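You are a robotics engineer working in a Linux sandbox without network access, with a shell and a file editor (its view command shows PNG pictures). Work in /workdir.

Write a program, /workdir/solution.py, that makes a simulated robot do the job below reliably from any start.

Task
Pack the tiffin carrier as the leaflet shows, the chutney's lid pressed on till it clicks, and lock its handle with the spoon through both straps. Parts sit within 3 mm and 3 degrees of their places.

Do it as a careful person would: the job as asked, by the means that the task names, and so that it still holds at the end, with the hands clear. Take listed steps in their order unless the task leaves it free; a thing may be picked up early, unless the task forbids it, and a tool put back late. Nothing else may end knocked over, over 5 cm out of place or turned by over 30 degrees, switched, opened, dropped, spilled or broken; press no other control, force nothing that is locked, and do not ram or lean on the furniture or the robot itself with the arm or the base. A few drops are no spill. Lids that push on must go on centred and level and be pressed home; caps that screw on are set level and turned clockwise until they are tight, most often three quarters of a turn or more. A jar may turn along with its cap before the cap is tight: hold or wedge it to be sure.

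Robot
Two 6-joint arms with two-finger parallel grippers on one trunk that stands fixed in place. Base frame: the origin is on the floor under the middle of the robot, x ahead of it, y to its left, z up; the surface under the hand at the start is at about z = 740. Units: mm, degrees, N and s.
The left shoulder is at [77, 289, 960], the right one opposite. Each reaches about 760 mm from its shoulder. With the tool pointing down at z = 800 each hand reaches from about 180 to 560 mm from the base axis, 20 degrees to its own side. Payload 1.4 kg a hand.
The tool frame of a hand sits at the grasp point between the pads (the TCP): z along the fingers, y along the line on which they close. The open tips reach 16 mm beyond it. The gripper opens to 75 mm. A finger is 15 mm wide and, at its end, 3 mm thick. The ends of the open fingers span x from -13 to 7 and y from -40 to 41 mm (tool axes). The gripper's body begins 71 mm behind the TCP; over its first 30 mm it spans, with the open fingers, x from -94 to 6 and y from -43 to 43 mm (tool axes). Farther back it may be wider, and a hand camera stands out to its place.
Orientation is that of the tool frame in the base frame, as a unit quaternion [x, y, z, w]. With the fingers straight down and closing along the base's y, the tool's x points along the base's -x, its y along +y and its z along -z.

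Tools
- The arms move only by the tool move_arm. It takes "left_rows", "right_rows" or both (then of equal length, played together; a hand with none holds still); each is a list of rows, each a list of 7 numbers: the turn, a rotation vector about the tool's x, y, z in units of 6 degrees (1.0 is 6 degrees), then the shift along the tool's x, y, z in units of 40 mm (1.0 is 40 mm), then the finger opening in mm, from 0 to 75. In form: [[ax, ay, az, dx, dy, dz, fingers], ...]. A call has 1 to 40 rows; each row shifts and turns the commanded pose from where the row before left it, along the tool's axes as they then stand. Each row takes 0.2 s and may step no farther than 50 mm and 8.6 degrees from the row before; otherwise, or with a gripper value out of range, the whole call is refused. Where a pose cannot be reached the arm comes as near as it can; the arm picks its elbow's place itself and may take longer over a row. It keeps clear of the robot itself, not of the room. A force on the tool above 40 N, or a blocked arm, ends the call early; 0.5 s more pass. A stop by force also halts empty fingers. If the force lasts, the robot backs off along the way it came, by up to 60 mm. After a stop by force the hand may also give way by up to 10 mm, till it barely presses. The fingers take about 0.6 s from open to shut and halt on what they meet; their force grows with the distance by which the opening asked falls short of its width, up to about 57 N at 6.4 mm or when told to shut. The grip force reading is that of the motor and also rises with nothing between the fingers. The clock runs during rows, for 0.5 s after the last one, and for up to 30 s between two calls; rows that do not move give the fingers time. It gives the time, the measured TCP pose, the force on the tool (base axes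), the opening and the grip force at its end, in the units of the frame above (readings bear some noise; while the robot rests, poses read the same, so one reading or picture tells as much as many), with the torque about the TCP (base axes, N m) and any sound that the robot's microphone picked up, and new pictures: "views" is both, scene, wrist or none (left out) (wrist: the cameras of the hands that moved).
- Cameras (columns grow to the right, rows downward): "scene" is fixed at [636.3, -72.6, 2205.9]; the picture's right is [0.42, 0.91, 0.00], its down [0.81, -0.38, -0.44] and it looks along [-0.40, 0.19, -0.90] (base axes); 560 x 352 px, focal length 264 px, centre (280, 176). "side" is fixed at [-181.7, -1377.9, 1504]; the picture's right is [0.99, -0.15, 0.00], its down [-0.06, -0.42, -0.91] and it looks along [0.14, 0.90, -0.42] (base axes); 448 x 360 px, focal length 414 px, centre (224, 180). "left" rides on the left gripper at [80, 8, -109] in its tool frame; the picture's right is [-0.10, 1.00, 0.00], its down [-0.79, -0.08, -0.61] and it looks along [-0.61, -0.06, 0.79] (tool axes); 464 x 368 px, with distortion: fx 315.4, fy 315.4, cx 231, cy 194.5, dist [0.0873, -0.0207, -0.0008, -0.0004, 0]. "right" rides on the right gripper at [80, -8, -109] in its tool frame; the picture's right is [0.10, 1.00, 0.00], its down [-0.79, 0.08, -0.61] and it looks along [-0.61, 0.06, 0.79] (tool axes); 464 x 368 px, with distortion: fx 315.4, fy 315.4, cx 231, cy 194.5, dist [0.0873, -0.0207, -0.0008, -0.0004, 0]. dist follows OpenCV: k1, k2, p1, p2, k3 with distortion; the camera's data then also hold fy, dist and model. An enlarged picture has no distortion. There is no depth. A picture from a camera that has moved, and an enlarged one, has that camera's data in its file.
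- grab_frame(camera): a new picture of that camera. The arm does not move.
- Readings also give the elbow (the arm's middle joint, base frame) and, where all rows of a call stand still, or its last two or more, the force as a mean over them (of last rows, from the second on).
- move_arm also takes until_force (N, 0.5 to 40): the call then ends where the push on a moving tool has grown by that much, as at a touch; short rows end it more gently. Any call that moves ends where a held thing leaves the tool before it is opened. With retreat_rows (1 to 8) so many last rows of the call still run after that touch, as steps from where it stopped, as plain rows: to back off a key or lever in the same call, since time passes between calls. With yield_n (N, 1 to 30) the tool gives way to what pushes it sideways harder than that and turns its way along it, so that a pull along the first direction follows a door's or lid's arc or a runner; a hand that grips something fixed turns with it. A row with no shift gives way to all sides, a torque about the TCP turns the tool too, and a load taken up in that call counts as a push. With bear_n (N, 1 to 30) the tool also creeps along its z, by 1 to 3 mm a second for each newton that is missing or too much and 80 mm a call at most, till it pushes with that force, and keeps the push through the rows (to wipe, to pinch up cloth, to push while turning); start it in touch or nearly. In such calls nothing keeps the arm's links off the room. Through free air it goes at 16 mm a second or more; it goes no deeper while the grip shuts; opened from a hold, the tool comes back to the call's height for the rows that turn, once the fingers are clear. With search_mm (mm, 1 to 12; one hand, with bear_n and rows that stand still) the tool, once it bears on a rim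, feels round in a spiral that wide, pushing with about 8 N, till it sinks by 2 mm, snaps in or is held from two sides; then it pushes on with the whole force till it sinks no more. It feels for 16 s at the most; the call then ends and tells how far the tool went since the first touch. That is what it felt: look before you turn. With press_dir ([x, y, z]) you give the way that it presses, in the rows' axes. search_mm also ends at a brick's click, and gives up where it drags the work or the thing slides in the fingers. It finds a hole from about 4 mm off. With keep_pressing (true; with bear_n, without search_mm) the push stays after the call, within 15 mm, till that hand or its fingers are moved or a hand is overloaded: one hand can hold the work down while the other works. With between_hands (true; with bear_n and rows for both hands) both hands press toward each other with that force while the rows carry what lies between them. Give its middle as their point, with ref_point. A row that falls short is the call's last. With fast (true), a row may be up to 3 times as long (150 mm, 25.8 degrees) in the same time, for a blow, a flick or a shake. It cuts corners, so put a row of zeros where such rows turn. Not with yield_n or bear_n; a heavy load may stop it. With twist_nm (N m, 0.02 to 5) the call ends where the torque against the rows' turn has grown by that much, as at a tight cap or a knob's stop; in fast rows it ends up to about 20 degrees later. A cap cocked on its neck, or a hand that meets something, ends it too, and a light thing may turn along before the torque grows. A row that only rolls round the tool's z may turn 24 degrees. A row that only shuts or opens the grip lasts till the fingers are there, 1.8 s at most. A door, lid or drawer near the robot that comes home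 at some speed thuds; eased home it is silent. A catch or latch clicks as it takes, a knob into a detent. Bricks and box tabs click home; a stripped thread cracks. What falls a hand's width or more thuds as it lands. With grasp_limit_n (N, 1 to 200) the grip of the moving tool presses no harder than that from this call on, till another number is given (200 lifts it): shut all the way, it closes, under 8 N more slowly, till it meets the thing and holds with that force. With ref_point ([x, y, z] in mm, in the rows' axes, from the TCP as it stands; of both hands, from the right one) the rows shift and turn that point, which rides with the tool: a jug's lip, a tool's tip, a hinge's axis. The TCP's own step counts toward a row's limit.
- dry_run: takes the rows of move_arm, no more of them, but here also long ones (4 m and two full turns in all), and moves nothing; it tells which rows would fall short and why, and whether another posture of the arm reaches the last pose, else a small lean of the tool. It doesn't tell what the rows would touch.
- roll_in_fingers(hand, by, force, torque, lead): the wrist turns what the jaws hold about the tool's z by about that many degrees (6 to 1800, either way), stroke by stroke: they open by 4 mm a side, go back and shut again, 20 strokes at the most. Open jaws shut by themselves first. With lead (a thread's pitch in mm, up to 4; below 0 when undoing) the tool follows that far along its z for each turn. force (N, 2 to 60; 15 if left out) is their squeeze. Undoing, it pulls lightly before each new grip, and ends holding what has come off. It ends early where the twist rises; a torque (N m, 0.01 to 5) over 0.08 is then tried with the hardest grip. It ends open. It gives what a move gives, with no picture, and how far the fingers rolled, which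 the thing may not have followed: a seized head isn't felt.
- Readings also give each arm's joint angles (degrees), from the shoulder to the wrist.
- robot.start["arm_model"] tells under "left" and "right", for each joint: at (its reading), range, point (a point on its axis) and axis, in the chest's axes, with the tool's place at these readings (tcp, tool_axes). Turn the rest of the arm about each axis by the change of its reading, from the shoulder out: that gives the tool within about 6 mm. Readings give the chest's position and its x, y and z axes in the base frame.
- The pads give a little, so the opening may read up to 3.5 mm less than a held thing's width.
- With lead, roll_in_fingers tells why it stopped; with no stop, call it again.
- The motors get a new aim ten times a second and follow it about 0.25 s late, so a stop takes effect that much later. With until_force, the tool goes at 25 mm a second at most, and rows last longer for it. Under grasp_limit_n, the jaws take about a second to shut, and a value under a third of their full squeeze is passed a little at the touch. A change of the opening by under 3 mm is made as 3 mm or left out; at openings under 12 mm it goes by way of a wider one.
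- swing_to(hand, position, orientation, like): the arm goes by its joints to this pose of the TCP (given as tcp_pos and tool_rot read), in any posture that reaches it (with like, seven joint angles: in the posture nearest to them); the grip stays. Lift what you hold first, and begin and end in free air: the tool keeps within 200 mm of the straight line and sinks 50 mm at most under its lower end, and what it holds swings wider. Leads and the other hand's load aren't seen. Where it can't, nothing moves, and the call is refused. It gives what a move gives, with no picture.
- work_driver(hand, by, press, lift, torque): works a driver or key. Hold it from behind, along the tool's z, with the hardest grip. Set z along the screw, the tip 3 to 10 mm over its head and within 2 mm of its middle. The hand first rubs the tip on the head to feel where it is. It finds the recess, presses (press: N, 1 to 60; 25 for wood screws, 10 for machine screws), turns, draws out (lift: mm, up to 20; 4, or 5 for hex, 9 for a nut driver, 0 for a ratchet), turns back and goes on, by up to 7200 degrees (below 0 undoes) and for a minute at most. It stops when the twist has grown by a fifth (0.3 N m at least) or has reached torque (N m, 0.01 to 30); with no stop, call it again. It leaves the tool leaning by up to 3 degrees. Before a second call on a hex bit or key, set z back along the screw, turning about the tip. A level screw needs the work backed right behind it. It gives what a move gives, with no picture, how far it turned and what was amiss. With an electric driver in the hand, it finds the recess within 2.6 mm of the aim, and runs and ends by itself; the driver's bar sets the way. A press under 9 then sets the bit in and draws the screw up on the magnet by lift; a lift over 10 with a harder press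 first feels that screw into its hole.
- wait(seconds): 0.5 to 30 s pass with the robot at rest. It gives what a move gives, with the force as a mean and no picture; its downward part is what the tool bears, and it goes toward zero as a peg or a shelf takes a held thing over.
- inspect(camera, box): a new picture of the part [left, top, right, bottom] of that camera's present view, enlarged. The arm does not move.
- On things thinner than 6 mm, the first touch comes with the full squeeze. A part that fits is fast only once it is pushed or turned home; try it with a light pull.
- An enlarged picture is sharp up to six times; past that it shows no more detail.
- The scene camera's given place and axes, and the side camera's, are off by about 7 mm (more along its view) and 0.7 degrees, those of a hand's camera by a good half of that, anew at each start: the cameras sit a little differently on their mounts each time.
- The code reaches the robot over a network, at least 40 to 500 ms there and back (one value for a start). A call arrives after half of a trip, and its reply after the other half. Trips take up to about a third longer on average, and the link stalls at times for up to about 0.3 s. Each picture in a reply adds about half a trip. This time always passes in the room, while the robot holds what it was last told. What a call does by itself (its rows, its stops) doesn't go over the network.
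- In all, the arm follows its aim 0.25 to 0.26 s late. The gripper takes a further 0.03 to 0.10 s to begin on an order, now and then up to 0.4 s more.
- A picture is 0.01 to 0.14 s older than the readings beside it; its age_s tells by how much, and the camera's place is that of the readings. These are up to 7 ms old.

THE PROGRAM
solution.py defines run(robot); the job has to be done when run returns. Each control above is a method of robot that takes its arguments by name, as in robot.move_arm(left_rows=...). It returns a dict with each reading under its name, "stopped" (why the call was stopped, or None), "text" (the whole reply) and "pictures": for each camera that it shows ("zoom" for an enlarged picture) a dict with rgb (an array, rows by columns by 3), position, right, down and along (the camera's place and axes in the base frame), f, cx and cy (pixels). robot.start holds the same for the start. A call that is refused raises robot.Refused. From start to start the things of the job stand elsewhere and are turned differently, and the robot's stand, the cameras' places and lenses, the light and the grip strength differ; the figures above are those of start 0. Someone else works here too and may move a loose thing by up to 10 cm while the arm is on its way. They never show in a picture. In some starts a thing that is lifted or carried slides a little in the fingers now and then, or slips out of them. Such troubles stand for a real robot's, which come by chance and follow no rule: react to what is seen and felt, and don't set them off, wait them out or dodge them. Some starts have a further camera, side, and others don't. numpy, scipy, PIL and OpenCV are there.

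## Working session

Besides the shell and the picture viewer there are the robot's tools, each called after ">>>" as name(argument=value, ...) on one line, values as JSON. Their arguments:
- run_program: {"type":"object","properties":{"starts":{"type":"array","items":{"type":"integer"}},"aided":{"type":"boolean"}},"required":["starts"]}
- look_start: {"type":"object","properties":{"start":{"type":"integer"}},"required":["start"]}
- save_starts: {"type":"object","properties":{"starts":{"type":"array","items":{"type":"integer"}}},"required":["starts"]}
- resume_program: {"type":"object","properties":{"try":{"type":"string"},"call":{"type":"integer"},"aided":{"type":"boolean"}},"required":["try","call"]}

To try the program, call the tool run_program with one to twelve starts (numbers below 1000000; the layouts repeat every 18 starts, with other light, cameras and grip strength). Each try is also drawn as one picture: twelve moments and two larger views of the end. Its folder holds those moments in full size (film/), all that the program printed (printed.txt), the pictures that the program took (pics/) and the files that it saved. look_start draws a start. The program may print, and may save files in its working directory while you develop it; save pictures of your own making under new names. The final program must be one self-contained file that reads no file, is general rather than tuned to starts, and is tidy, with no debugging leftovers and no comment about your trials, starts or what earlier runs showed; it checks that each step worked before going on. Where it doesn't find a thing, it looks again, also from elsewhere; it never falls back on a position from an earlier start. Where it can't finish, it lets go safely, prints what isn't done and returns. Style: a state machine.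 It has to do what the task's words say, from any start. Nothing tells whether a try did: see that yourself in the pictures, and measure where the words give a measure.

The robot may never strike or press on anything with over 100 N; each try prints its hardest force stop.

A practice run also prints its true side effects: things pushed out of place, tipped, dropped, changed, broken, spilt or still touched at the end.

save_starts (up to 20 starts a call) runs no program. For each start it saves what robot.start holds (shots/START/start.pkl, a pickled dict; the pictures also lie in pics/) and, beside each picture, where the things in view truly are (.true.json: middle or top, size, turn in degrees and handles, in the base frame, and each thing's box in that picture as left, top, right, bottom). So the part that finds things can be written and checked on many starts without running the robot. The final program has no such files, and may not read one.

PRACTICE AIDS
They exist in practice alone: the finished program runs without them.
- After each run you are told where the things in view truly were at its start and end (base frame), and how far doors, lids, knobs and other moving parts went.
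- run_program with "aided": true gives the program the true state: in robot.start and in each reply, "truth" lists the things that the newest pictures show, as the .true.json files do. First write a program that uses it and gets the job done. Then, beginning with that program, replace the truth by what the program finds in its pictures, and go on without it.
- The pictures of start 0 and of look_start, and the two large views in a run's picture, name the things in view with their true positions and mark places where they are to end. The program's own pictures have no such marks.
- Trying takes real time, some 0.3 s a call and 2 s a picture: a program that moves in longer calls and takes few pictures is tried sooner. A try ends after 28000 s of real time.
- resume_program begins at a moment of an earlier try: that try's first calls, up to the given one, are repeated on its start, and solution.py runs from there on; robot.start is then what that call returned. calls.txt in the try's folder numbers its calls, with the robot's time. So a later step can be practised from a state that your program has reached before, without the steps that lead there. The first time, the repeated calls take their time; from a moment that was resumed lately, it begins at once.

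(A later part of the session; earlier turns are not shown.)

```bash
cd /workdir && sed -n '/^313 /,/^345 /p' runs/039_start1/trace.txt | cut -c1-150; grep -n "idli" runs/039_start2/trace.txt | sed -n '/MOVE 8/,$p' | head -12 | cut -c1-150; cat dev/sf.py
```

```text
313 settle 0.3 l [421.5 35.1 809.9] [0 -0.2 0 -0.2 -0.1 0.] F [0.6 1.4 1.8]
316 settle 6.4 l [421.5 35.3 793.9] [4.2 -2.8 3.8 -0.1 -0.1 -0.1] F [-0.7 0.3 -0.5]
316 !! Setback: the paddu is held up
316 -- recover 76
317 fingers l (31.0, 2) 36.0 2.0
318 settle 1.5 l [422.9 34.2 815.8] [1.1 -0.9 0.3 -0.1 0 -0.1] F [0.1 0.8 -1.3]
319 settle 2.4 l [420.1 35.9 833.8] [-0.9 0.4 -2.2 0.2 0.3 -0.1] F [1.4 -1.2 -1.5]
321 -- sight 76
323 F65 tin [88] [403.5 55.4 742.1] d [0.3 -0.5 -1.1 0 0 -0.] sup 0.97 seen 0.72 [0.2 0.1 0.2 0 0 0.]
323 F66 frame [88] [401.9 56.2 738.1] d [-0.1 0.5 0 0 0 -0.7] sup 0.88 seen 0.14 [0.2 0.1 0 0 0 0.3]
323 -- bring 77
326 F67 paddu [89] [419.1 32.8 809.3] d [-0.8 0.5 -0.9 0 0 0.] sup 0.81 seen 0.67 [0.2 0.1 0.3 0 0 0.]
326 F68 paddu [89] [418.5 33.5 809.8] d [-1.5 1.1 -0.4 0 0 0.] sup 0.81 seen 0.66 [0.4 0.1 0.6 0 0 0.]
326 F69 paddu [89] [417.7 34.3 810.7] d [-2.3 2 0.4 0 0 0.] sup 0.85 seen 0.64 [0.4 0.1 0.7 0 0 0.]
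326 -- lower 77
327 F70 tin [90] [403.2 55.7 743.2] d [-0.3 0.3 1.1 0 0 0.] sup 0.97 seen 0.36 [0.2 0.1 0.2 0 0 0.]
327 F71 frame [90] [401.9 57.2 739.2] d [0.4 0.8 0 0 0 -0.5] sup 0.90 seen 0.11 [0.3 0.2 0 0 0 0.4]
332 F72 tin [91] [404.1 57.4 742.8] d [0.9 1.8 -0.4 0 0 -0.] sup 0.91 seen 0.57 [0.1 0.3 0.3 0 0 0.]
332 F73 tin [92] [404.4 56.5 744.5] d [1.3 0.8 1.3 0 0 0.] sup 0.96 seen 0.72 [0.4 0.2 0.4 0 0 0.]
332 F74 frame [91, 92] [401.7 56 739.2] d [0.1 -0.5 0 0 0 0.4] sup 0.85 seen 0.58 [0.2 0.1 0 0 0 0.1]
332 F75 frame [91, 92] [401.6 56 739.2] d [0.1 -0.5 0 0 0 0.4] sup 0.85 seen 0.58 [0.2 0.1 0 0 0 0.1]
332 F76 paddu [91, 92] [419.6 32.1 808.8] d [0.3 -0.5 -0.5 -1.1 0 0.] sup 1.00 seen 1.14 [0.2 0.3 0.2 1.1 1 1.4]
338 settle 0.9 l [421.6 35.2 827.4] [0.3 -0.5 -0.8 0.1 0 0.] F [0.2 -0.5 0.1]
339 settle 0.7 l [421.8 34.9 810.9] [-0.3 0.1 0.6 0 -0.1 0.] F [0 0 1.8]
340 settle 0.4 l [421.7 35 795.1] [0.2 -0.1 0.3 0.1 -0.1 0.] F [-0.1 -0.1 1.]
341 settle 0.8 l [421.6 35.2 779.4] [-0.6 0.4 0.2 0.1 0.1 0.] F [0 -1.4 0.8]
342 F77 tin [93] [403.9 55.9 744.3] d [0.7 0.2 1.1 0 0 -0.] sup 0.95 seen 0.53 [0.1 0.1 0.1 0 0 0.]
342 F78 frame [93] [402.4 56.1 740.3] d [0 -0.2 0 0 0 -0.2] sup 0.89 seen 0.06 [0.3 0.1 0 0 0 0.3]
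350 settle 0.9 l [422.4 35.5 780.5] [0 -0.3 -0.8 0 -0.4 -0.1] F [0.5 0.1 -1.]
350 -- release 83
351 fingers l (42,) 42.5 0.0
353 settle 0.2 l [422.5 35 806.3] [-0.1 0.1 -0.2 0 -0.1 -0.1] F [1.6 -1.6 0.2]
354 settle 0.8 l [422.4 35.1 832.7] [-0.4 0.1 -0.6 0.1 0 -0.2] F [-0.2 -0.2 -2.]
357 fingers l (75,) 75.0 0.1
357 -- choose 83
357 -- check 83
361 F79 tin [94] [403.1 56.7 743.9] d [-0.8 0.8 -0.4 0 0 0.] sup 0.96 seen 0.79 [0.2 0.1 0.3 0 0 0.]
361 F80 tin [95] [402 56.4 744.7] d [-1 -0.3 0.8 0 0 -0.] sup 0.95 seen 0.63 [0.1 0.2 0.3 0 0 0.]
361 F81 frame [94, 95] [402.2 57.1 740.] d [0.7 0 0 0 0 -0.6] sup 0.90 seen 0.54 [0.1 0.1 0 0 0 0.1]
361 F82 paddu [94, 95] [424.4 32.4 749.] d [1.3 0.4 0.1 0 0 0.] sup 1.00 seen 2.00 [0.1 0.1 0.2 0 0 0.]
361 F83 paddu [94, 95] [383.6 81.9 749.3] d [0.6 0 0 0 0 0.] sup 0.97 seen 1.77 [0.1 0.1 0.2 0 0 0.]
361 F84 paddu [94, 95] [378.5 35.6 749.6] d [0 0.2 0.4 0 0 -0.] sup 1.00 seen 1.92 [0.1 0.1 0.2 0 0 0.]
361 == PLACED [-0.4 1.3 0.1] t0.0 [3]
361 -- choose 85
362 == MOVE 3 paddu r 0,25,10 35,25,10 m-5.2 
363 fingers r (51,) 51.1 0.1
365 F85 paddu [96] [401.9 -85.1 743.6] d [0.6 -0.2 1.7 0 0 -0.] sup 1.00 seen 1.00 [0.5 0.1 0.5 0 0 0.]
368 settle 0.9 r [387.2 -89.9 794.3] [0.4 0.7 -0.4 0.2 -0.4 -0.] F [-1.6 -0.6 0.6]
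369 F86 paddu [97] [401.4 -85.7 744.3] d [-0.5 -0.6 0.7 0 0 -0.] sup 1.00 seen 1.00 [0.6 0.1 0.4 0 0 0.]
370 settle 0.7 r [391.5 -88.3 780.2] [-0.1 0.3 0.6 0 -0.3 0.1] F [-3.7 -0.6 1.3]
372 settle 0.8 r [395.4 -87.3 766.5] [0.7 0.4 0.2 0.1 -0.2 -0.1] F [-2.3 -0.7 0.6]
373 fingers r (31, 2) 36.3 1.7
376 settle 1.0 r [385.1 -90.9 803.9] [-0.8 -0.1 -0.6 0.1 0.3 0.] F [-1.1 -1.5 -1.5]
377 settle 0.5 r [376.6 -94.3 828.3] [0.5 0 0.1 0.2 -0.1 0.1] F [1.4 -0.2 -2.4]
379 F87 paddu [98] [383 -92.7 807.1] d [0.1 -0.3 0.8 0 0 -0.] sup 1.00 seen 0.66 [0.4 0.1 0.6 0 0 0.]
379 -- sight 87
381 F88 tin [99] [404.3 57.3 743.1] d [1.2 0.6 -0.8 0 0 -0.] sup 0.90 seen 0.60 [0.2 0.2 0.3 0 0 0.]
381 F89 frame [99] [401.8 56.7 739.1] d [-1.7 -1.1 0 0 0 0.3] sup 0.83 seen 0.18 [0.2 0.1 0 0 0 0.2]
381 F90 frame [99] [401.5 56.5 739.1] d [-2 -1.2 0 0 0 0.2] sup 0.85 seen 0.16 [0.2 0.2 0 0 0 0.2]
381 -- bring 88
384 F91 paddu [100] [428.8 78.6 814.5] d [0.3 -0.1 0.5 0 0 -0.] sup 0.95 seen 0.64 [0.2 0.1 0.3 0 0 0.]
384 -- lower 88
385 F92 tin [101] [403.3 55 744.] d [-1 -2.3 0.9 0 0 0.] sup 0.97 seen 0.35 [0.2 0.2 0.2 0 0 0.]
385 F93 frame [101] [401.8 54.9 740.] d [1 0.6 0 0 0 -0.5] sup 0.81 seen 0.11 [0.2 0.1 0 0 0 0.2]
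390 F94 tin [102] [402.7 55.4 744.5] d [-0.6 0.3 0.5 0 0 0.] sup 0.96 seen 0.50 [0.2 0.3 0.5 0 0 0.]
390 F95 tin [103] [403.3 55.9 743.2] d [0.1 0.8 -0.7 0 0 0.] sup 0.98 seen 0.74 [0.4 0.1 0.4 0 0 0.]
390 F96 frame [102, 103] [401.6 55.6 740.] d [0.9 1.2 0 0 0 -0.5] sup 0.95 seen 0.76 [0.2 0.1 0 0 0 0.2]
390 F97 paddu [102, 103] [427.1 78.9 815.5] d [-1.4 0 1.4 1.6 1.2 0.1] sup 0.93 seen 1.14 [0.2 0.3 0.2 1.2 1.2 1.4]
394 settle 0.3 r [424.1 71.1 825.2] [0.1 0 0.3 0.1 0.3 0.1] F [-1.7 -1.9 0.1]
395 settle 1.2 r [424.2 71.1 809.5] [-0.8 -0.3 -0.8 -0.1 0 0.] F [0 -0.9 1.1]
396 settle 1.0 r [424.2 71.1 793.3] [0.3 0.3 0.9 0.1 -0.1 0.] F [-0.3 0 0.2]
397 !! move_arm stopped in row 6 (right hand): the held thing left the tool; the commanded pose is now the measured one ['stopped in row 6 (right hand
397 !! Setback: the right arm was stopped: stopped in row 6 (right hand): the held thing left the tool; the commanded pose is now the measured one
397 -- recover 91
398 fingers r (31.0, 2) 31.0 1.5
400 settle 1.2 r [425.3 74.8 807.8] [-0.1 0.4 1.1 -0.3 0.1 0.1] F [0.3 0.7 -0.5]
401 settle 0.9 r [423.4 72.7 832.7] [0.2 0.6 -0.5 -0.2 0 0.] F [1.3 1.2 -1.2]
404 fingers r (75,) 74.7 0.0
404 -- choose 91
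404 -- search 91
410 F98 paddu [104, 105, 106] [429.1 74.7 748.8] d [-2.2 -3.3 -0.2 0 0 0.] sup 0.97 seen 2.31 [0.2 0.2 0.3 0 0 0.]
410 F99 paddu [104, 105, 106] [430.1 85.1 738.6] d [-4.1 1.1 -3.4 0 0 0.] sup 0.66 seen 1.58 [0.2 0.3 0.3 0 0 0.]
410 -- choose 96
412 == MOVE 3 paddu r 40,30,5 20,30,5 m-23.4 
413 fingers r (42,) 41.9 0.1
416 F100 paddu [107] [429.4 73.8 748.5] d [0.3 -1 -0.3 0 0 -0.] sup 0.95 seen 0.95 [0.4 0.4 0.5 0 0 0.]
420 settle 0.5 r [424.7 68.8 800.3] [0.3 -0.2 -0.3 0 0.2 -0.] F [-1.1 0.1 -1.9]
421 F101 paddu [108] [430.2 73.5 748.6] d [0.8 -0.3 0.1 0 0 0.] sup 1.00 seen 0.88 [0.4 0.4 0.4 0 0 0.]
426 settle 1.3 r [425.3 68.6 785.2] [0.8 0.4 0.9 0.3 -0.2 -0.] F [0.6 0.9 -0.1]
431 settle 1.6 r [425.5 68.5 770.3] [0.8 0.1 1.4 0.2 -0.2 0.1] F [-1.5 -2 1.4]
432 fingers r (31, 2) 36.3 1.7
434 settle 0.8 r [426 68.7 798.6] [-0.1 -0.1 -0.8 -0.1 0 -0.1] F [-2.3 -1 -1.3]
435 settle 1.1 r [425.5 68.5 825.3] [0.1 0.8 -0.7 -0.3 0.3 0.] F [-1.3 0 -2.4]
438 F102 paddu [109] [428 73.7 861.7] d [-0.8 -0.6 -2.4 0 0 -0.] sup 1.00 seen 0.67 [0.4 0.1 0.6 0 0 0.]
438 -- sight 98
440 F103 tin [110] [403.6 57 743.6] d [0.4 2 -0.4 0 0 0.] sup 0.97 seen 0.71 [0.2 0.1 0.3 0 0 0.]
440 F104 frame [110] [401.8 56.5 739.7] d [-0.2 -1.1 0 0 0 0.4] sup 0.89 seen 0.18 [0.3 0.1 0 0 0 0.2]
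440 -- bring 98
443 F105 paddu [111] [425.9 75.8 808.4] d [0.3 -0.1 0.2 0 0 -0.] sup 1.00 seen 0.67 [0.2 0.1 0.3 0 0 0.]
443 -- lower 98
444 F106 tin [112] [403.9 55.7 743.6] d [0.2 -1.3 0 0 0 0.] sup 0.91 seen 0.37 [0.2 0.1 0.2 0 0 0.]
444 F107 frame [112] [403 55.4 739.7] d [0.9 0.2 0 0 0 0.2] sup 0.77 seen 0.10 [0.3 0.4 0 0 0 0.6]
449 F108 tin [113] [403.2 56.5 743.4] d [-0.7 0.8 -0.2 0 0 -0.] sup 0.98 seen 0.63 [0.3 0.3 0.5 0 0 0.]
449 F109 tin [114] [402.4 56.3 744.] d [-1.5 0.6 0.4 0 0 -0.] sup 0.94 seen 0.54 [0.2 0.3 0.4 0 0 0.]
449 F110 frame [113, 114] [402.7 55.5 739.7] d [0.7 0.3 0 0 0 0.1] sup 0.96 seen 0.72 [0.1 0.1 0 0 0 0.1]
449 F111 paddu [113, 114] [425.3 77 809.2] d [-0.5 1 1.2 2.9 0.6 -0.] sup 0.99 seen 1.17 [0.2 0.3 0.2 1.2 1.1 1.4]
452 settle 0.4 r [423.1 72.9 827.6] [0 0 0 -0.4 -0.2 -0.2] F [-2.6 -1.2 -0.1]
454 settle 0.9 r [423.1 73 811.6] [0.1 -0.4 0.8 0.3 0.2 -0.1] F [-1.4 -0.5 0.]
455 settle 1.0 r [423.1 73 795.6] [0.2 0.7 0.4 0.3 0 0.] F [1 0 1.8]
457 settle 1.0 r [423.1 72.9 779.6] [0.5 0.4 -0.7 0.1 0 0.2] F [1.9 1.8 0.3]
458 F112 tin [115] [404.4 56.9 742.7] d [0.5 1.2 -0.9 0 0 -0.] sup 0.86 seen 0.54 [0.1 0.1 0.1 0 0 0.]
458 F113 frame [115] [401.8 56.3 739.4] d [-0.4 0.1 0 0 0 -0.9] sup 0.86 seen 0.05 [0.2 0.1 0 0 0 0.3]
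466 settle 0.8 r [422.6 73.7 779.3] [0.5 0 -0.6 0.3 0.2 0.2] F [-0.2 1 -0.5]
466 -- release 101
467 fingers r (42,) 42.2 0.0
468 settle 2.2 r [423.1 73.7 807.2] [1 1.9 0.3 0.3 -0.3 0.] F [-0.7 0 -2.4]
469 settle 1.5 r [423.1 73.7 835.7] [1.3 0.7 -0.1 -0.1 0 0.1] F [0.1 -0.8 -2.7]
472 fingers r (75,) 75.0 0.2
472 -- choose 101
472 -- check 101
477 F114 tin [116] [403.4 57.1 742.6] d [0 0.6 -0.8 0 0 0.] sup 0.92 seen 0.80 [0.2 0.1 0.3 0 0 0.]
477 F115 tin [117] [402.9 55.7 743.3] d [-0.4 -1.4 0.7 0 0 -0.] sup 0.81 seen 0.65 [0.2 0.2 0.4 0 0 0.]
477 F116 tin [117] [403.1 55.6 743.6] d [-0.3 -1.5 1 0 0 -0.] sup 0.81 seen 0.65 [0.2 0.2 0.4 0 0 0.]
477 F117 frame [116, 117] [402.1 57.3 738.6] d [-0.1 0.4 0 0 0 1.7] sup 0.87 seen 0.52 [0.1 0.1 0 0 0 0.2]
477 F118 paddu [116, 117] [428.1 78.1 747.3] d [0.4 0.1 -0.3 0 0 -0.] sup 0.98 seen 1.94 [0.1 0.1 0.2 0 0 0.]
477 F119 paddu [116, 117] [425.1 32.9 747.1] d [0.3 0.2 -0.6 0 0 0.] sup 0.93 seen 1.62 [0.1 0.1 0.2 0 0 0.]
477 F120 paddu [116, 117] [383.9 82.6 747.6] d [-0.1 0.4 -0.4 0 0 0.] sup 0.98 seen 1.83 [0.1 0.1 0.2 0 0 0.]
477 F121 paddu [116, 117] [379.1 36.3 747.9] d [0.3 0.3 -0.4 0 0 -0.] sup 1.00 seen 1.61 [0.1 0.1 0.2 0 0 0.]
477 == PLACED [0.6 1.6 -0.3] t0.0 [1]
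477 -- choose 104
478 == MOVE 1 paddu l -4,-5,10 -8,-5,10 m-17.4 
479 fingers l (42,) 41.9 0.1
482 F122 paddu [118] [383.5 82.4 748.] d [-0.4 -0.2 0.5 0 0 -0.] sup 1.00 seen 1.00 [0.2 0.1 0.6 0 0 0.]
484 settle 0.4 l [382.8 80.5 801.9] [0.2 -0.2 0.4 -0.2 -0.2 0.] F [-3.2 2.2 0.8]
485 F123 paddu [119] [383.4 82.6 748.4] d [-0.1 0.2 0.4 0 0 -0.] sup 0.98 seen 0.94 [0.3 0.1 0.5 0 0 0.]
487 settle 0.8 l [382.8 80.5 787.3] [0.2 -0.3 0.7 0.1 0.2 0.] F [-1.5 1 0.6]
491 settle 0.8 l [382.7 80.7 772.3] [-0.4 0.2 -0.7 0.1 0.3 0.] F [-2.8 2.3 0.]
492 fingers l (31, 2) 34.7 3.6
493 settle 1.2 l [382.5 80.8 799.5] [-0.5 0.1 -1.1 0.1 0.3 0.] F [-1.4 -0.3 -1.7]
494 settle 1.3 l [382.7 80.7 827.3] [0.1 -0.6 -1.2 0 0.1 0.] F [-0.5 0.4 -1.7]
497 F124 paddu [120] [385.5 74.3 846.9] d [-0.2 -0.4 1.6 0 0 -0.] sup 0.95 seen 0.66 [0.4 0.1 0.6 0 0 0.]
497 -- sight 108
500 F125 tin [121] [402.8 57.4 743.3] d [-0.6 0.3 0.7 0 0 0.] sup 0.95 seen 0.56 [0.1 0.1 0.3 0 0 0.]
500 F126 frame [121] [401.6 57.1 739.4] d [0.1 -0.5 0 0 0 -0.5] sup 0.94 seen 0.21 [0.1 0.1 0 0 0 0.2]
500 -- bring 108
502 F127 paddu [122] [381.9 79.5 816.7] d [0.6 0 0.4 0 0 -0.] sup 1.00 seen 0.66 [0.2 0.1 0.3 0 0 0.]
502 -- lower 108
503 F128 tin [123] [402.8 57.3 744.] d [0 -0.1 0.7 0 0 0.] sup 0.89 seen 0.58 [0.1 0.1 0.3 0 0 0.]
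503 F129 frame [123] [401.7 56.9 740.] d [0 -0.2 0 0 0 0.1] sup 0.97 seen 0.15 [0.1 0.1 0 0 0 0.2]
508 F130 tin [124] [403.8 57.4 744.9] d [1 0.1 0.9 0 0 0.] sup 0.97 seen 0.57 [0.2 0.3 0.4 0 0 0.]
508 F131 tin [125] [401.8 57 744.1] d [-1 -0.3 0.1 0 0 -0.] sup 0.85 seen 0.71 [0.5 0.2 0.5 0 0 0.]
508 F132 tin [125] [401.5 56.9 744.4] d [-1.3 -0.4 0.4 0 0 -0.] sup 0.85 seen 0.71 [0.6 0.2 0.6 0 0 0.]
508 F133 frame [124, 125] [402.2 57.5 740.] d [0.5 0.7 0 0 0 -0.5] sup 0.80 seen 0.70 [0.2 0.1 0 0 0 0.2]
508 F134 frame [124, 125] [403.8 57.8 740.] d [2.1 1 0 0 0 -1.3] sup 0.87 seen 0.67 [0.2 0.1 0 0 0 0.2]
508 F135 paddu [124, 125] [382.2 77.6 816.3] d [0.8 -1.9 -0.3 -1.5 -0.9 -0.] sup 0.90 seen 1.30 [0.3 0.3 0.2 1.2 1.1 1.5]
510 settle 0.3 l [381.7 82.6 827.1] [0 -0.2 -0.2 -0.2 -0.1 0.1] F [0.9 -1.4 0.1]
512 settle 0.9 l [381.7 82.5 811.] [-0.6 0.4 -0.1 0 0.3 0.1] F [1.6 -0.7 -1.7]
514 settle 0.7 l [381.7 82.6 795.1] [0 0 -0.7 0 0.2 0.1] F [-1.4 0.4 -1.1]
517 settle 1.2 l [381.7 82.6 779.1] [0.9 -0.5 0.5 -0.2 -0.1 0.1] F [-1.1 0.3 0.3]
518 F136 tin [126] [404.1 58.1 743.8] d [1.3 0.8 -0.2 0 0 0.] sup 0.85 seen 0.39 [0.1 0.1 0.3 0 0 0.]
518 F137 tin [126] [404.1 58 743.7] d [1.3 0.7 -0.2 0 0 0.] sup 0.85 seen 0.39 [0.1 0.1 0.3 0 0 0.]
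518 F138 frame [126] [404.7 58.8 739.9] d [-0.3 0.2 0 0 0 -0.5] sup 0.79 seen 0.08 [0.2 0.1 0 0 0 0.3]
526 settle 1.0 l [383 83.4 778.9] [-0.3 -0.3 1 0.1 -0.2 0.] F [-2.7 1.6 0.5]
526 -- release 112
527 fingers l (42,) 41.9 0.1
528 settle 0.4 l [382.8 83 806.5] [0.3 -0.3 0 0 0 -0.] F [0.6 -1.8 -1.3]
529 settle 0.7 l [382.7 83.1 833.1] [-0.7 0.1 -0.3 0.1 0.1 -0.] F [0 0.6 -2.5]
532 fingers l (75,) 74.7 0.0
532 -- choose 112
532 -- check 112
536 F139 tin [127] [403.2 58.3 743.4] d [-0.9 0.3 -0.4 0 0 0.] sup 0.99 seen 0.80 [0.2 0.1 0.3 0 0 0.]
536 F140 tin [128] [402 57.3 743.4] d [-1.2 -1 0 0 0 -0.] sup 0.95 seen 0.68 [0.2 0.2 0.4 0 0 0.]
536 F141 frame [127, 128] [402.9 57.4 739.5] d [-1.3 -1.4 0 0 0 1.] sup 0.91 seen 0.48 [0.1 0.1 0 0 0 0.3]
536 F142 paddu [127, 128] [384.3 85.2 748.4] d [1.4 2.2 0 0 0 0.] sup 0.95 seen 1.66 [0.1 0.1 0.2 0 0 0.]
536 F143 paddu [127, 128] [428.2 78.6 748.] d [0.3 -0.7 0 0 0 0.] sup 0.98 seen 1.92 [0.1 0.1 0.2 0 0 0.]
536 F144 paddu [127, 128] [425.1 33.7 748.1] d [0.1 -0.5 0.2 0 0 -0.] sup 0.98 seen 1.56 [0.1 0.1 0.2 0 0 0.]
536 F145 paddu [127, 128] [379.1 36.6 748.6] d [0.2 -0.9 0 0 0 -0.] sup 1.00 seen 1.69 [0.1 0.1 0.2 0 0 0.]
536 !! OFF [-3.1 2 0.] t0.0 
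536 -- choose 116
538 == MOVE 1 paddu l -19,-5,10 -9,-5,10 m-13.7 
539 fingers l (42,) 41.9 0.1
542 F146 paddu [129] [383.4 85 748.6] d [-0.9 -0.2 0.2 0 0 -0.] sup 1.00 seen 0.89 [0.2 0.1 0.6 0 0 0.]
543 settle 0.5 l [382.3 83.3 802.5] [-0.5 0 -0.1 -0.1 -0.1 -0.] F [0.8 0.4 1.3]
544 F147 paddu [130] [383.6 85 748.8] d [0.2 0 0.2 0 0 0.] sup 1.00 seen 0.75 [0.3 0.1 0.5 0 0 0.]
545 settle 1.1 l [382.1 83.3 787.6] [-0.8 0.4 -0.7 0 0.1 -0.] F [0.5 1.3 1.]
547 settle 0.7 l [382.5 83.3 772.7] [-0.6 0.1 -0.4 0 0.1 0.1] F [-2.5 2.3 0.9]
548 fingers l (31, 2) 36.0 1.4
549 settle 1.5 l [383.9 82.2 801.3] [0.3 -0.6 -1.3 -0.1 -0.1 0.1] F [-1.7 0.6 -2.4]
550 settle 0.8 l [382.5 83.3 827.7] [0 -0.8 -0.4 -0.2 -0.2 0.] F [0.2 0.5 -2.1]
553 F148 paddu [131] [381.4 77.9 844.8] d [-3 1 -1.5 0 0 -0.] sup 1.00 seen 0.70 [0.4 0.1 0.6 0 0 0.]
553 -- sight 119
555 F149 tin [132] [402 58.1 744.] d [-1.2 -0.2 0.6 0 0 0.] sup 0.90 seen 0.62 [0.1 0.1 0.3 0 0 0.]
555 F150 frame [132] [401.4 57.1 740.1] d [-0.3 -0.2 0 0 0 0.3] sup 0.92 seen 0.22 [0.1 0.1 0 0 0 0.2]
555 -- bring 119
558 F151 paddu [133] [378.7 82.7 811.2] d [-0.6 0.4 -0.2 0 0 -0.] sup 0.98 seen 0.70 [0.2 0.1 0.3 0 0 0.]
558 -- lower 120
559 F152 tin [134] [401.6 57.9 743.6] d [-0.4 -0.3 -0.4 0 0 0.] sup 0.91 seen 0.57 [0.1 0.1 0.3 0 0 0.]
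559 F153 frame [134] [401 56.8 739.7] d [0 0 0 0 0 0.2] sup 0.95 seen 0.15 [0.1 0.1 0 0 0 0.2]
564 F154 tin [135] [403.7 59.3 743.9] d [2.1 1.4 0.2 0 0 -0.] sup 0.93 seen 0.53 [0.2 0.3 0.5 0 0 0.]
564 F155 tin [136] [401.6 58.2 744.5] d [0 0.3 0.9 0 0 0.] sup 0.82 seen 0.65 [0.5 0.1 0.3 0 0 0.]
< truncated lines 201-606 >
....5 0.4 -0.4 0.1 -0.1 0.] F [3.2 -1.7 -1.2]
1070 bear -4.0 [-0.3 -0.6 -0.3] [0 0 0.1 -0.2 0.2 0.] F [3.4 -2.3 4.7]
1071 bear -7.0 [-0.3 -0.3 -0.5] [0 0 0.1 -0.1 0.3 0.] F [-2.4 0 6.3]
1072 bear -10.0 [-0.5 -0.1 -0.9] [0 0 0.2 -0.2 0.3 0.] F [0.4 0.1 9.6]
1073 !! move_arm None ['heard: snap']
1073 bear -13.0 [-0.9 0.5 -2.4] [0 0.2 0.3 -0.2 0.4 -0.] F [-1.6 0 11.2]
1074 bear 0.0 [-0.5 -0.5 -1.1] [-0.1 0 0.2 -0.3 -0.1 -0.] F [2.1 -0.4 0.8]
1075 settle 1.1 l [421 57.3 894.] [0.9 0.5 -0.1 0 -0.2 0.1] F [-1.1 -1.4 -2.1]
1076 settle 1.2 l [421.3 56.2 909.2] [0.2 0.1 1.2 0 -0.3 -0.] F [-1.4 0.8 -1.6]
1078 fingers l (75,) 75.0 0.1
1078 -- check 196
1082 F309 tin [220] [405 57.8 827.3] d [0.8 0.9 -0.2 0 0 -0.] sup 0.94 seen 0.73 [0.2 0.1 0.3 0 0 0.]
1082 F310 tin [221] [403 56.6 828.1] d [-2 -1.2 0.8 0 0 -0.] sup 0.92 seen 0.72 [0.1 0.2 0.3 0 0 0.]
1082 F311 frame [220, 221] [403.8 57.8 739.8] d [-0.1 -0.3 0 0 0 0.3] sup 0.89 seen 0.85 [0.1 0.1 0 0 0 0.1]
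1082 F312 chutney lid [220, 221] [422.3 57.4 850.4] d [0.3 -1.1 -0.3 -0.6 0 -0.] sup 0.98 seen 1.50 [0.1 0.1 0.1 0.4 0.4 0.]
1082 F313 laddu [220, 221] [381.5 83 831.2] d [0.1 -0.1 0 0 0 0.] sup 0.95 seen 1.55 [0.1 0.1 0.1 0 0 0.]
1082 F314 laddu [220, 221] [380.5 36.4 831.3] d [0.1 -0.2 0 0 0 -0.] sup 0.98 seen 1.45 [0.1 0.1 0.2 0 0 0.]
1082 F315 chutney cup [220, 221] [422.3 57.1 830.4] d [0.2 -0.3 -0.1 -0.5 -0.2 -0.] sup 0.95 seen 0.26 [0.2 0.2 0.3 1.2 1.1 0.]
1082 == PLACED [-0.3 0 0.5] t0.7 
1082 -- choose 200
1083 == MOVE 14 lid l 80,0,0 71,0,0 m-1.0 
1084 fingers l (24,) 23.9 0.0
1086 F316 lid [222] [509 245.6 739.1] d [0 0.1 -1.6 0 0 0.] sup 0.94 seen 0.70 [0.1 0.1 0.3 0 0 0.]
1091 settle 0.3 l [451 254.2 794.6] [0.3 0.2 0 0.3 -0.2 0.1] F [2.7 -0.1 -2.2]
1092 F317 lid [223] [509.1 245.5 738.9] d [0.1 -0.1 -0.2 0 0 0.] sup 0.98 seen 0.62 [0.1 0.1 0.2 0 0 0.]
1093 settle 0.7 l [451.2 254.2 779.5] [0.5 0.1 -0.5 0.3 0 -0.1] F [1.4 0.2 1.1]
1095 settle 0.6 l [451.1 254.1 764.4] [-0.1 0.2 -0.6 0.3 0.1 -0.1] F [2.3 -1.3 -1.8]
1096 fingers l (-6.2, 200) 1.6 54.8
1098 settle 1.5 l [451.7 254.5 804.9] [-1 1.1 -0.3 0.3 0.2 0.1] F [-0.6 -0.2 -2.]
1099 settle 1.6 l [451.1 254.1 829.4] [-0.4 1.5 -0.1 0.3 0.1 0.1] F [-0.3 -0.1 -2.6]
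1101 F318 lid [224] [509.9 246.1 803.] d [-0.3 -0.5 -1.1 -0.3 0.4 -0.] sup 0.93 seen 0.41 [0.1 0.2 0.5 0.2 0.2 0.]
1101 -- sight 201
1103 F319 tin [225] [404.2 57.6 827.6] d [-0.8 -0.2 0.3 0 0 0.] sup 0.87 seen 0.42 [0.1 0.2 0.4 0 0 0.]
1103 F320 frame [225] [402.4 57.3 740.1] d [-0.6 -0.3 0 0 0 -1.1] sup 0.97 seen 0.32 [0.1 0.1 0 0 0 0.1]
1103 -- bring 201
1106 F321 lid [226] [403.6 57.5 917.8] d [0.1 0.3 0.3 -0.1 0.1 0.] sup 0.99 seen 0.41 [0.1 0.1 0.2 0.1 0.2 0.]
1106 -- lower 202
1115 settle 1.1 l [347.7 76.5 939.3] [1 0.2 -0.6 -0.1 0 -0.3] F [3.1 -2.2 -0.2]
1116 settle 0.4 l [348.3 76.6 921.3] [0.3 -0.2 0 0 0.2 0.] F [0.3 0.4 0.5]
1119 settle 0.4 l [347.7 76.5 903.8] [-0.5 -0.2 0 0.3 -0.1 0.] F [-0.4 -0.6 0.]
1119 settle 0.4 l [347.7 76.5 903.8] [-0.5 -0.2 0 0.3 -0.1 0.] F [-0.4 -0.6 0.]
1121 settle 2.1 l [347.7 76.5 894.3] [0.1 0.4 2.1 -0.2 0.1 -0.1] F [-0.4 0.2 0.9]
1121 -- release 202
1122 fingers l (13,) 13.3 0.1
1123 settle 1.7 l [349 76.3 921.4] [1.1 -0.8 1.1 -0.3 -0.6 -0.1] F [-0.4 0.9 -2.]
1124 settle 1.0 l [347.8 77 946.3] [-0.1 -0.3 0.9 -0.2 -0.4 -0.2] F [-0.9 0.9 -2.3]
1127 fingers l (75,) 74.7 0.1
1127 -- choose 202
1127 -- check 202
1131 F322 frame [227] [402.4 57.6 740.3] d [-0.1 0.3 0.3 0 0 0.3] sup 0.96 seen 0.42 [0.4 0.1 0.3 0 0 0.2]
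1131 F323 frame [228] [402.4 57.1 740.7] d [0 -0.5 0.4 0 0 1.] sup 0.97 seen 0.49 [0.1 0.3 0.4 0 0 0.1]
1131 F324 frame [227, 228] [402.4 57.6 740.3] d [0 0 0 0 0 0.9] sup 0.97 seen 0.91 [0.1 0.1 0 0 0 0.1]
1131 F325 lid [227, 228] [403.4 57.9 870.9] d [0.2 -0.2 1 -0.7 0 0.] sup 0.94 seen 1.55 [0.1 0.1 0.1 0.2 0.2 0.]
1131 == PLACED [-0.1 0.2 1.] t0.7 
1131 -- choose 205
1132 == MOVE 15 handle l -108,-10,20 -94,-10,20 m-0.7 
1133 fingers l (40,) 39.7 0.2
1135 F326 handle [229] [642 376.6 737.9] d [-0.3 0.2 -0.8 0 0 0.] sup 0.98 seen 0.71 [0.1 0.1 0.4 0 0 0.1]
1137 settle 1.1 l [633.1 378.9 811.1] [-0.3 1 -0.2 -0.3 -0.1 -0.2] F [1.2 0 1.1]
1138 F327 handle [230] [641.7 376.1 737.4] d [-0.3 -0.5 -0.5 0 0 0.2] sup 0.97 seen 0.70 [0.1 0.1 0.3 0 0 0.1]
1142 settle 0.4 l [636.6 379.7 796.2] [-0.1 0.3 0.2 0 -0.3 -0.] F [-5.4 0.6 0.1]
1143 settle 1.0 l [640.5 379.6 781.6] [-0.7 0.5 -0.6 -0.1 0.1 -0.1] F [-5.5 -0.6 1.5]
1144 fingers l (9, 200) 17.1 41.0
1147 settle 4.1 l [632.1 378.9 803.6] [-2.8 -0.5 -3 -0.2 1.1 0.2] F [-0.9 -0.5 -2.1]
1149 settle 1.0 l [628 377.9 824.] [0.8 0.5 -0.3 0 -0.4 -0.1] F [5.3 -0.1 -1.3]
1150 settle 1.7 l [624 376.9 844.4] [0.5 -0.2 1.6 -0.1 -0.3 -0.1] F [1.3 0.8 -2.6]
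1152 F328 handle [231] [625.7 372.2 802.9] d [-0.3 -0.9 -0.3 -0.9 0.5 -0.1] sup 0.96 seen 0.43 [0.3 0.2 0.5 0.3 0.3 0.2]
1152 -- sight 206
1154 F329 lid [232] [404.2 57.6 869.4] d [0.7 -0.3 -1.5 0 0 -0.] sup 0.99 seen 0.76 [0.2 0.2 0.3 0 0 0.]
1154 F330 frame [232] [403.6 57.2 738.9] d [0.4 -0.1 0 0 0 -0.2] sup 0.96 seen 0.52 [0.3 0.1 0 0 0 0.2]
1154 -- bring 207
1157 F331 handle [233] [403.3 56.4 917.1] d [0.1 0.5 0 0.1 0 0.] sup 0.98 seen 0.43 [0.2 0.1 0.2 0.2 0.2 0.1]
1157 -- lower 207
1159 settle 0.8 l [401.5 60.3 956.2] [-0.1 0.5 -0.7 -0.4 0.4 -0.2] F [-0.2 0.1 -1.6]
1160 settle 1.0 l [401.5 60.3 937.2] [0.2 0.3 -1 -0.1 0.2 -0.2] F [1.6 0.3 -0.2]
1167 settle 0.5 l [401.5 60.3 937.2] [-0.1 0.5 -0.2 -0.1 0.2 0.] F [0.7 -1.2 -0.3]
1169 settle 4.3 l [401.5 60.3 927.7] [0.3 1 4.1 -0.1 -0.1 0.] F [-3.4 3.1 0.5]
1169 -- release 207
1170 fingers l (32,) 31.9 0.2
1172 settle 1.0 l [401.9 61.1 947.4] [-0.4 0.2 -1 0 0 -0.] F [1.7 -0.9 0.1]
1173 settle 1.0 l [401.7 61.3 963.2] [-0.4 0 0.9 -0.1 -0.1 -0.] F [-0.8 0 -2.3]
1176 fingers l (75,) 75.0 0.0
1176 -- choose 207
1176 -- check 207
1180 F332 frame [234] [402.6 57.2 739.8] d [-1 0.1 1 0 0 0.4] sup 0.96 seen 0.35 [0.1 0.2 0.5 0 0 0.1]
1180 F333 frame [235] [402.8 57 739.4] d [0.2 -0.2 -0.4 0 0 0.4] sup 0.94 seen 0.28 [0.1 0.3 0.6 0 0 0.1]
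1180 F334 frame [234, 235] [402.6 57.3 739.8] d [0 0 0 0 0 0.4] sup 0.95 seen 0.66 [0.1 0.1 0 0 0 0.1]
1180 F335 handle [234, 235] [402.8 58.1 887.1] d [-0.1 -0.1 1.3 0.1 0.2 -0.4] sup 0.95 seen 1.42 [0.1 0.1 0.3 0.3 0.3 0.1]
1180 == PLACED [-0.8 0.1 1.3] t0.3 
1180 -- choose 211
1182 == MOVE 16 spoon r 83,10,0 86,10,0 m-0.2 
1183 fingers r (44,) 44.0 0.1
1185 F336 spoon [236] [563.4 -148.4 755.9] d [-0.2 -0.2 -0.2 0 0 -0.1] sup 0.99 seen 0.82 [0.1 0.4 0.5 0 0 0.1]
1188 settle 0.8 r [550.3 -255.4 798.2] [0.6 0.3 -0.5 0 -0.4 0.1] F [1.4 -0.3 -0.6]
1189 F337 spoon [237] [563.6 -148.7 756.5] d [0.2 -0.3 0.6 0 0 0.] sup 0.99 seen 0.72 [0.1 0.4 0.5 0 0 0.1]
1192 settle 0.9 r [551 -253.7 783.3] [0.9 0.1 0.3 -0.3 -0.1 0.1] F [2 0.4 1.]
1197 settle 1.2 r [551 -252.3 768.9] [-0.4 0.5 -1 0.4 0.2 -0.1] F [-1.7 0 -1.3]
1198 fingers r (19, 200) 26.4 54.2
1200 settle 1.8 r [550.9 -255.7 807.6] [-1 -0.4 -1.5 -0.1 0.4 0.2] F [-5.9 0.4 -1.6]
1201 settle 1.6 r [550.1 -259.8 833.5] [0.2 0.6 -1.5 -0.1 0.2 0.1] F [0.4 0.2 -2.9]
1203 F338 spoon [238] [561.7 -156 819.2] d [-1 -0.4 -2.9 -1.3 1 0.3] sup 0.97 seen 0.39 [0.4 0.2 0.8 0.8 0.6 0.2]
1203 -- sight 212
1207 F339 frame [239] [402.7 57.2 740.4] d [0.1 -0.1 0.5 0 0 0.1] sup 0.97 seen 0.49 [0.3 0.1 0.4 0 0 0.3]
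1207 F340 frame [239] [402.7 57.2 740.4] d [0 0 0 0 0 0.1] sup 0.97 seen 0.49 [0.2 0.1 0 0 0 0.3]
1207 -- bring 214
1213 F341 frame [240] [402 56.9 740.1] d [-0.7 -0.3 -0.3 0 0 0.5] sup 0.92 seen 0.21 [0.6 0.5 1 0 0 0.5]
1213 F342 frame [241] [402.2 57.9 740.3] d [-0.4 0.7 0 0 0 0.4] sup 1.00 seen 0.22 [2.5 0.2 1 0 0 0.5]
1213 F343 frame [240, 241] [402.7 57.1 740.4] d [0 -0.1 0 0 0 0.5] sup 0.96 seen 0.43 [0.4 0.1 0 0 0 0.4]
1213 F344 spoon [240, 241] [392.5 -122.7 886.8] d [1.5 -1.3 -2 -1.3 -0.8 -0.7] sup 0.95 seen 1.32 [0.4 0.4 0.3 1 0.1 0.3]
1213 -- thread 217
1216 settle 2.8 r [387.7 -216.7 905.7] [0 -0.1 2.3 0.1 -0.5 -0.2] F [3.4 0 0.6]
1220 F345 frame [242] [401.8 57.3 740.1] d [-0.9 0.2 -0.3 0 0 -0.3] sup 0.98 seen 0.21 [0.6 0.3 0.7 0 0 0.5]
1220 F346 frame [243] [403.7 56.5 740.4] d [1 -0.6 0 0 0 -0.3] sup 0.99 seen 0.20 [1.1 0.6 0.5 0 0 0.4]
1220 F347 frame [242, 243] [402.7 57.1 740.4] d [0 0 0 0 0 -0.3] sup 0.98 seen 0.41 [0.3 0.1 0 0 0 0.3]
1220 F348 spoon [242, 243] [393.2 -113.9 892.8] d [-0.6 -0.3 -3.1 -1.5 0.1 0.3] sup 0.96 seen 0.61 [0.2 0.3 0.4 0.4 0.1 0.2]
1222 settle 0.3 r [386.2 -216.6 906.] [-0.3 0.3 0.3 -0.1 -0.1 -0.1] F [0.9 0.3 0.5]
1223 F349 frame [244] [401.6 57.7 741.2] d [-1.1 0.6 0.8 0 0 -0.4] sup 0.99 seen 0.20 [1.1 0.5 0.5 0 0 0.3]
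1223 F350 frame [244] [402.7 57.1 740.4] d [0 0 0 0 0 -0.4] sup 0.99 seen 0.20 [0.3 0.2 0 0 0 0.3]
1223 F351 spoon [244] [392.4 -112.9 893.3] d [0.1 0.2 -0.2 0 0 -0.] sup 0.98 seen 0.27 [0.2 0.3 0.3 0.1 0.1 0.1]
1225 settle 0.7 r [384.9 -204.7 906.1] [0.9 0.1 -1.3 0.2 -0.2 0.2] F [-0.4 -1.1 -0.3]
1226 F352 frame [245] [401.8 57.6 741.1] d [-0.9 0.5 0.7 0 0 -0.1] sup 0.97 seen 0.20 [1.1 0.6 0.5 0 0 0.3]
1226 F353 frame [245] [402.9 56.9 740.4] d [0.2 -0.2 0 0 0 0.2] sup 0.98 seen 0.20 [0.3 0.2 0 0 0 0.3]
1226 F354 spoon [245] [392.5 -101.2 892.] d [-0.1 -0.1 -0.4 -0.1 0 0.] sup 1.00 seen 0.27 [0.3 0.3 0.3 0.1 0.1 0.1]
1228 settle 0.7 r [386.6 -194.9 906.4] [-0.1 -0.4 -0.6 0.4 0.1 0.] F [0.8 0.2 0.]
1231 settle 0.7 r [387.8 -176.8 905.8] [-0.2 -0.6 -0.1 -0.1 0 -0.] F [-0.9 -0.1 -0.7]
1233 settle 0.5 r [389 -158.3 905.9] [-0.2 0.2 0 -0.1 -0.3 0.] F [-0.3 -0.5 -1.2]
1236 settle 1.5 r [390.2 -139.7 906.] [2.1 0.2 0.6 0.1 -0.2 0.3] F [0.8 0.7 0.]
1239 settle 1.3 r [391.4 -121.2 906.1] [0.9 -0.6 0.7 0 -0.3 0.1] F [-1.1 -0.5 -0.9]
1241 settle 1.0 r [392.6 -102.7 906.3] [0.1 -0.8 0.3 0.1 0 0.1] F [0 0.3 -0.3]
1243 settle 0.8 r [393.8 -84.2 906.4] [0.4 0.5 0.3 0 0.1 -0.] F [0.7 -0.2 -0.5]
1247 F355 frame [246] [401.6 57.1 740.7] d [-1.3 0.2 0.3 0 0 -1.1] sup 0.97 seen 0.27 [0.6 0.5 0.7 0 0 0.3]
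1247 F356 frame [247] [401.4 57.3 740.5] d [-1.5 0.4 0.1 0 0 -0.5] sup 0.98 seen 0.19 [1.4 0.2 0.7 0 0 0.3]
1247 F357 frame [246, 247] [403 56.9 740.4] d [0.1 0 0 0 0 -1.] sup 0.97 seen 0.47 [0.3 0.1 0 0 0 0.2]
1247 F358 spoon [246, 247] [401.8 20.1 891.9] d [0.9 0.5 -1.8 -1.2 0.1 -0.2] sup 0.81 seen 0.57 [0.2 0.4 0.4 0.5 0.1 0.2]
1247 F359 spoon [246, 247] [400.9 22.7 894.1] d [0.1 3 0.4 0 2.1 0.6] sup 0.72 seen 0.58 [0.3 0.7 0.8 0.8 0.3 0.3]
1250 settle 2.7 r [391 -84.7 906.1] [-1.3 -0.8 -2.2 0 0.2 -0.1] F [0.9 -0.1 -0.9]
1251 F360 frame [248] [401.6 57.3 740.4] d [-1.4 0.4 0 0 0 0.4] sup 0.98 seen 0.19 [1.5 0.2 0.7 0 0 0.3]
1251 F361 frame [248] [403 56.9 740.4] d [0 0 0 0 0 0.4] sup 0.99 seen 0.19 [0.4 0.1 0 0 0 0.3]
1251 F362 spoon [248] [398.9 18.5 890.8] d [0.1 0.1 -0.3 -0.3 0 0.] sup 0.70 seen 0.25 [0.2 0.3 0.3 0.1 0.1 0.1]
1254 settle 0.8 r [391.7 -85 905.8] [0.6 0.1 -1.3 0.2 -0.1 0.1] F [-0.2 -0.4 -1.]
1255 F363 frame [249] [401.3 57.3 740.5] d [-1.7 0.4 0.1 0 0 -0.1] sup 0.98 seen 0.19 [1.5 0.2 0.7 0 0 0.3]
1255 F364 frame [249] [403 56.9 740.4] d [0 0 0 0 0 -0.1] sup 0.99 seen 0.19 [0.4 0.1 0 0 0 0.3]
1255 F365 spoon [249] [400.7 19.3 892.1] d [0.1 0 -0.3 -0.2 0 -0.] sup 0.71 seen 0.26 [0.2 0.3 0.3 0.1 0.1 0.1]
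1258 settle 0.5 r [391.5 -85.1 905.7] [0.5 0 1.1 -0.2 0.1 0.1] F [0.1 0.4 -1.]
1259 F366 frame [250] [401.8 57.4 740.3] d [-1.1 0.5 0 0 0 0.] sup 1.00 seen 0.19 [1.5 0.2 0.7 0 0 0.3]
1259 F367 frame [250] [403 56.9 740.4] d [0 0 0 0 0 0.] sup 1.00 seen 0.19 [0.4 0.1 0 0 0 0.3]
1259 F368 spoon [250] [400.5 19.1 893.9] d [0.1 0 -0.3 -0.2 0 -0.] sup 0.96 seen 0.26 [0.2 0.3 0.2 0.1 0.1 0.1]
1262 settle 0.8 r [392 -79.1 905.6] [-0.1 0.1 1.6 -0.3 -0.3 -0.] F [-0.4 -0.6 -0.7]
1263 F369 frame [251] [401.7 57.4 740.3] d [-1.3 0.5 0 0 0 -0.1] sup 1.00 seen 0.19 [1.4 0.2 0.7 0 0 0.3]
1263 F370 frame [251] [403 56.9 740.4] d [0 0 0 0 0 -0.1] sup 1.00 seen 0.19 [0.4 0.1 0 0 0 0.3]
1263 F371 spoon [251] [400.5 25.5 894.1] d [0 0.3 -0.4 -0.3 0 0.] sup 0.92 seen 0.28 [0.2 0.3 0.2 0.1 0.1 0.1]
1265 settle 0.8 r [392.6 -69.5 905.5] [0.5 0.1 0.5 0.1 0 0.1] F [-0.5 0.1 1.1]
1269 settle 1.1 r [393.6 -58.6 905.] [-0.1 -0.7 0.9 0 -0.2 -0.] F [-1 -0.7 -1.3]
1271 settle 0.7 r [394.3 -47.8 904.] [-0.6 -0.2 1 -0.1 0.3 -0.1] F [-2.9 -2.5 -1.5]
1273 settle 0.6 r [394.3 -47.8 903.5] [0.2 0.2 -0.5 0 0 0.2] F [2.9 1.5 -0.4]
1273 -- release 225
1274 fingers r (38,) 38.4 0.0
1275 settle 1.5 r [394.1 -47.9 922.6] [0.7 0.9 1 0.2 -0.4 0.2] F [-0.8 -0.7 -1.]
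1276 settle 0.9 r [394.4 -47.5 943.] [0.2 0.9 0 0.1 -0.2 0.2] F [-1.8 -1.1 -0.7]
1278 fingers r (75,) 75.0 0.1
1278 -- choose 225
1278 -- check 225
1282 F372 frame [252] [402.2 57.3 740.5] d [-0.8 0.5 0.1 0 0 0.3] sup 0.92 seen 0.38 [0.1 0.3 0.6 0 0 0.1]
1282 F373 frame [253] [401.6 57.2 740.4] d [-0.6 -0.1 -0.1 0 0 0.2] sup 0.94 seen 0.50 [0.3 0.3 0.6 0 0 0.2]
1282 F374 frame [252, 253] [402.3 57.3 740.5] d [0 0 0 0 0 0.3] sup 0.94 seen 0.88 [0.1 0.1 0 0 0 0.1]
1282 F375 spoon [252, 253] [401.7 56.4 891.] d [-0.3 -1.2 0.5 0.4 0.3 0.4] sup 0.99 seen 1.37 [0.1 0.2 0.3 0.2 1.2 0.1]
1282 == PLACED [1 -0.5 0.5] t0.5 
1282 -- choose 231
1285 -- report 231
1285 !! The carrier is packed and locked.
553:808 == MOVE 8 idli r 30,35,0 8,35,0 m-0.9 
555:811 F206 idli [174] [645.8 -336.3 739.7] d [-1.4 -1.2 -0.1 0 0 0.] sup 0.98 seen 1.00 [0.6 0.3 0.4 0 0 0.]
557:814 F207 idli [175] [647.4 -335.9 738.5] d [0.5 -0.2 -0.5 0 0 -0.] sup 0.94 seen 1.00 [0.6 0.4 0.4 0 0 0.]
563:824 F208 idli [176] [622.7 -350.1 799.] d [-1.6 -0.6 0.8 0 0 0.] sup 1.00 seen 0.67 [0.4 0.1 0.6 0 0 0.]
568:829 F211 idli [178] [448 -31.7 853.9] d [-0.3 -0.2 -0.8 0 0 -0.] sup 0.86 seen 0.67 [0.2 0.1 0.3 0 0 0.]
576:835 F218 idli [180, 181] [451.8 -29.3 852.4] d [3.4 2.1 -1.7 0.4 -3.1 0.2] sup 0.81 seen 1.14 [0.2 0.3 0.2 1 0.7 1.3]
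577:835 F219 idli [180, 181] [451.8 -28.3 852.7] d [3.4 3.1 -1.3 1.5 -4.8 0.2] sup 0.86 seen 1.16 [0.2 0.6 0.2 2.4 0.7 3.9]
595:858 F225 idli [183, 184] [446.6 -36 788.6] d [1 -3.1 -1.2 0 0 0.] sup 0.91 seen 2.00 [0.1 0.1 0.2 0 0 0.]
596:858 F226 idli [183, 184] [405.8 -62.1 789.] d [0.6 -0.1 -1.3 0 0 0.] sup 0.98 seen 1.61 [0.1 0.1 0.2 0 0 0.]
597:858 F227 idli [183, 184] [399.1 -13.5 789.2] d [0.2 -0.1 -0.9 0 0 0.] sup 0.85 seen 2.00 [0.1 0.2 0.3 0 0 0.]
600:859 == MOVE 8 idli l -162,-5,4 -162,-5,4 m-13.9 
602:863 F228 idli [185] [445.7 -37 789.5] d [-0.9 -1 0.9 0 0 -0.] sup 0.98 seen 0.80 [0.2 0.1 0.6 0 0 0.]
"""sf.py RUN F3 F5 12 ... [-cN] : shows fits (overlay) and plain views"""
from dv import *
run=sys.argv[1];arms,V=load(run);F=fits(run);ims=[];lab=[];cols=3;k=1.2;gam=.7
for a in sys.argv[2:]:
    if a[:2]=='-c': cols=int(a[2:])
    elif a[:2]=='-k': k=float(a[2:])
    elif a[:2]=='-g': gam=float(a[2:])
for a in sys.argv[2:]:
    if a[0]=='F':
        f=F[int(a[1:])]
        for n in f['views']: ims.append(overlay(V[n],shape_of(f),f['pose'],k,[Thing(ALLSH[s],p) for s,p in f['others'] if s in ALLSH]));lab.append(f'{a} v{n}')
    elif a[0]!='-': ims.append(cv2.resize(V[int(a)].rgb,None,fx=k,fy=k,interpolation=cv2.INTER_CUBIC));lab.append(a)
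show(ims,min(cols,len(ims)),labels=lab,gamma=gam)
```

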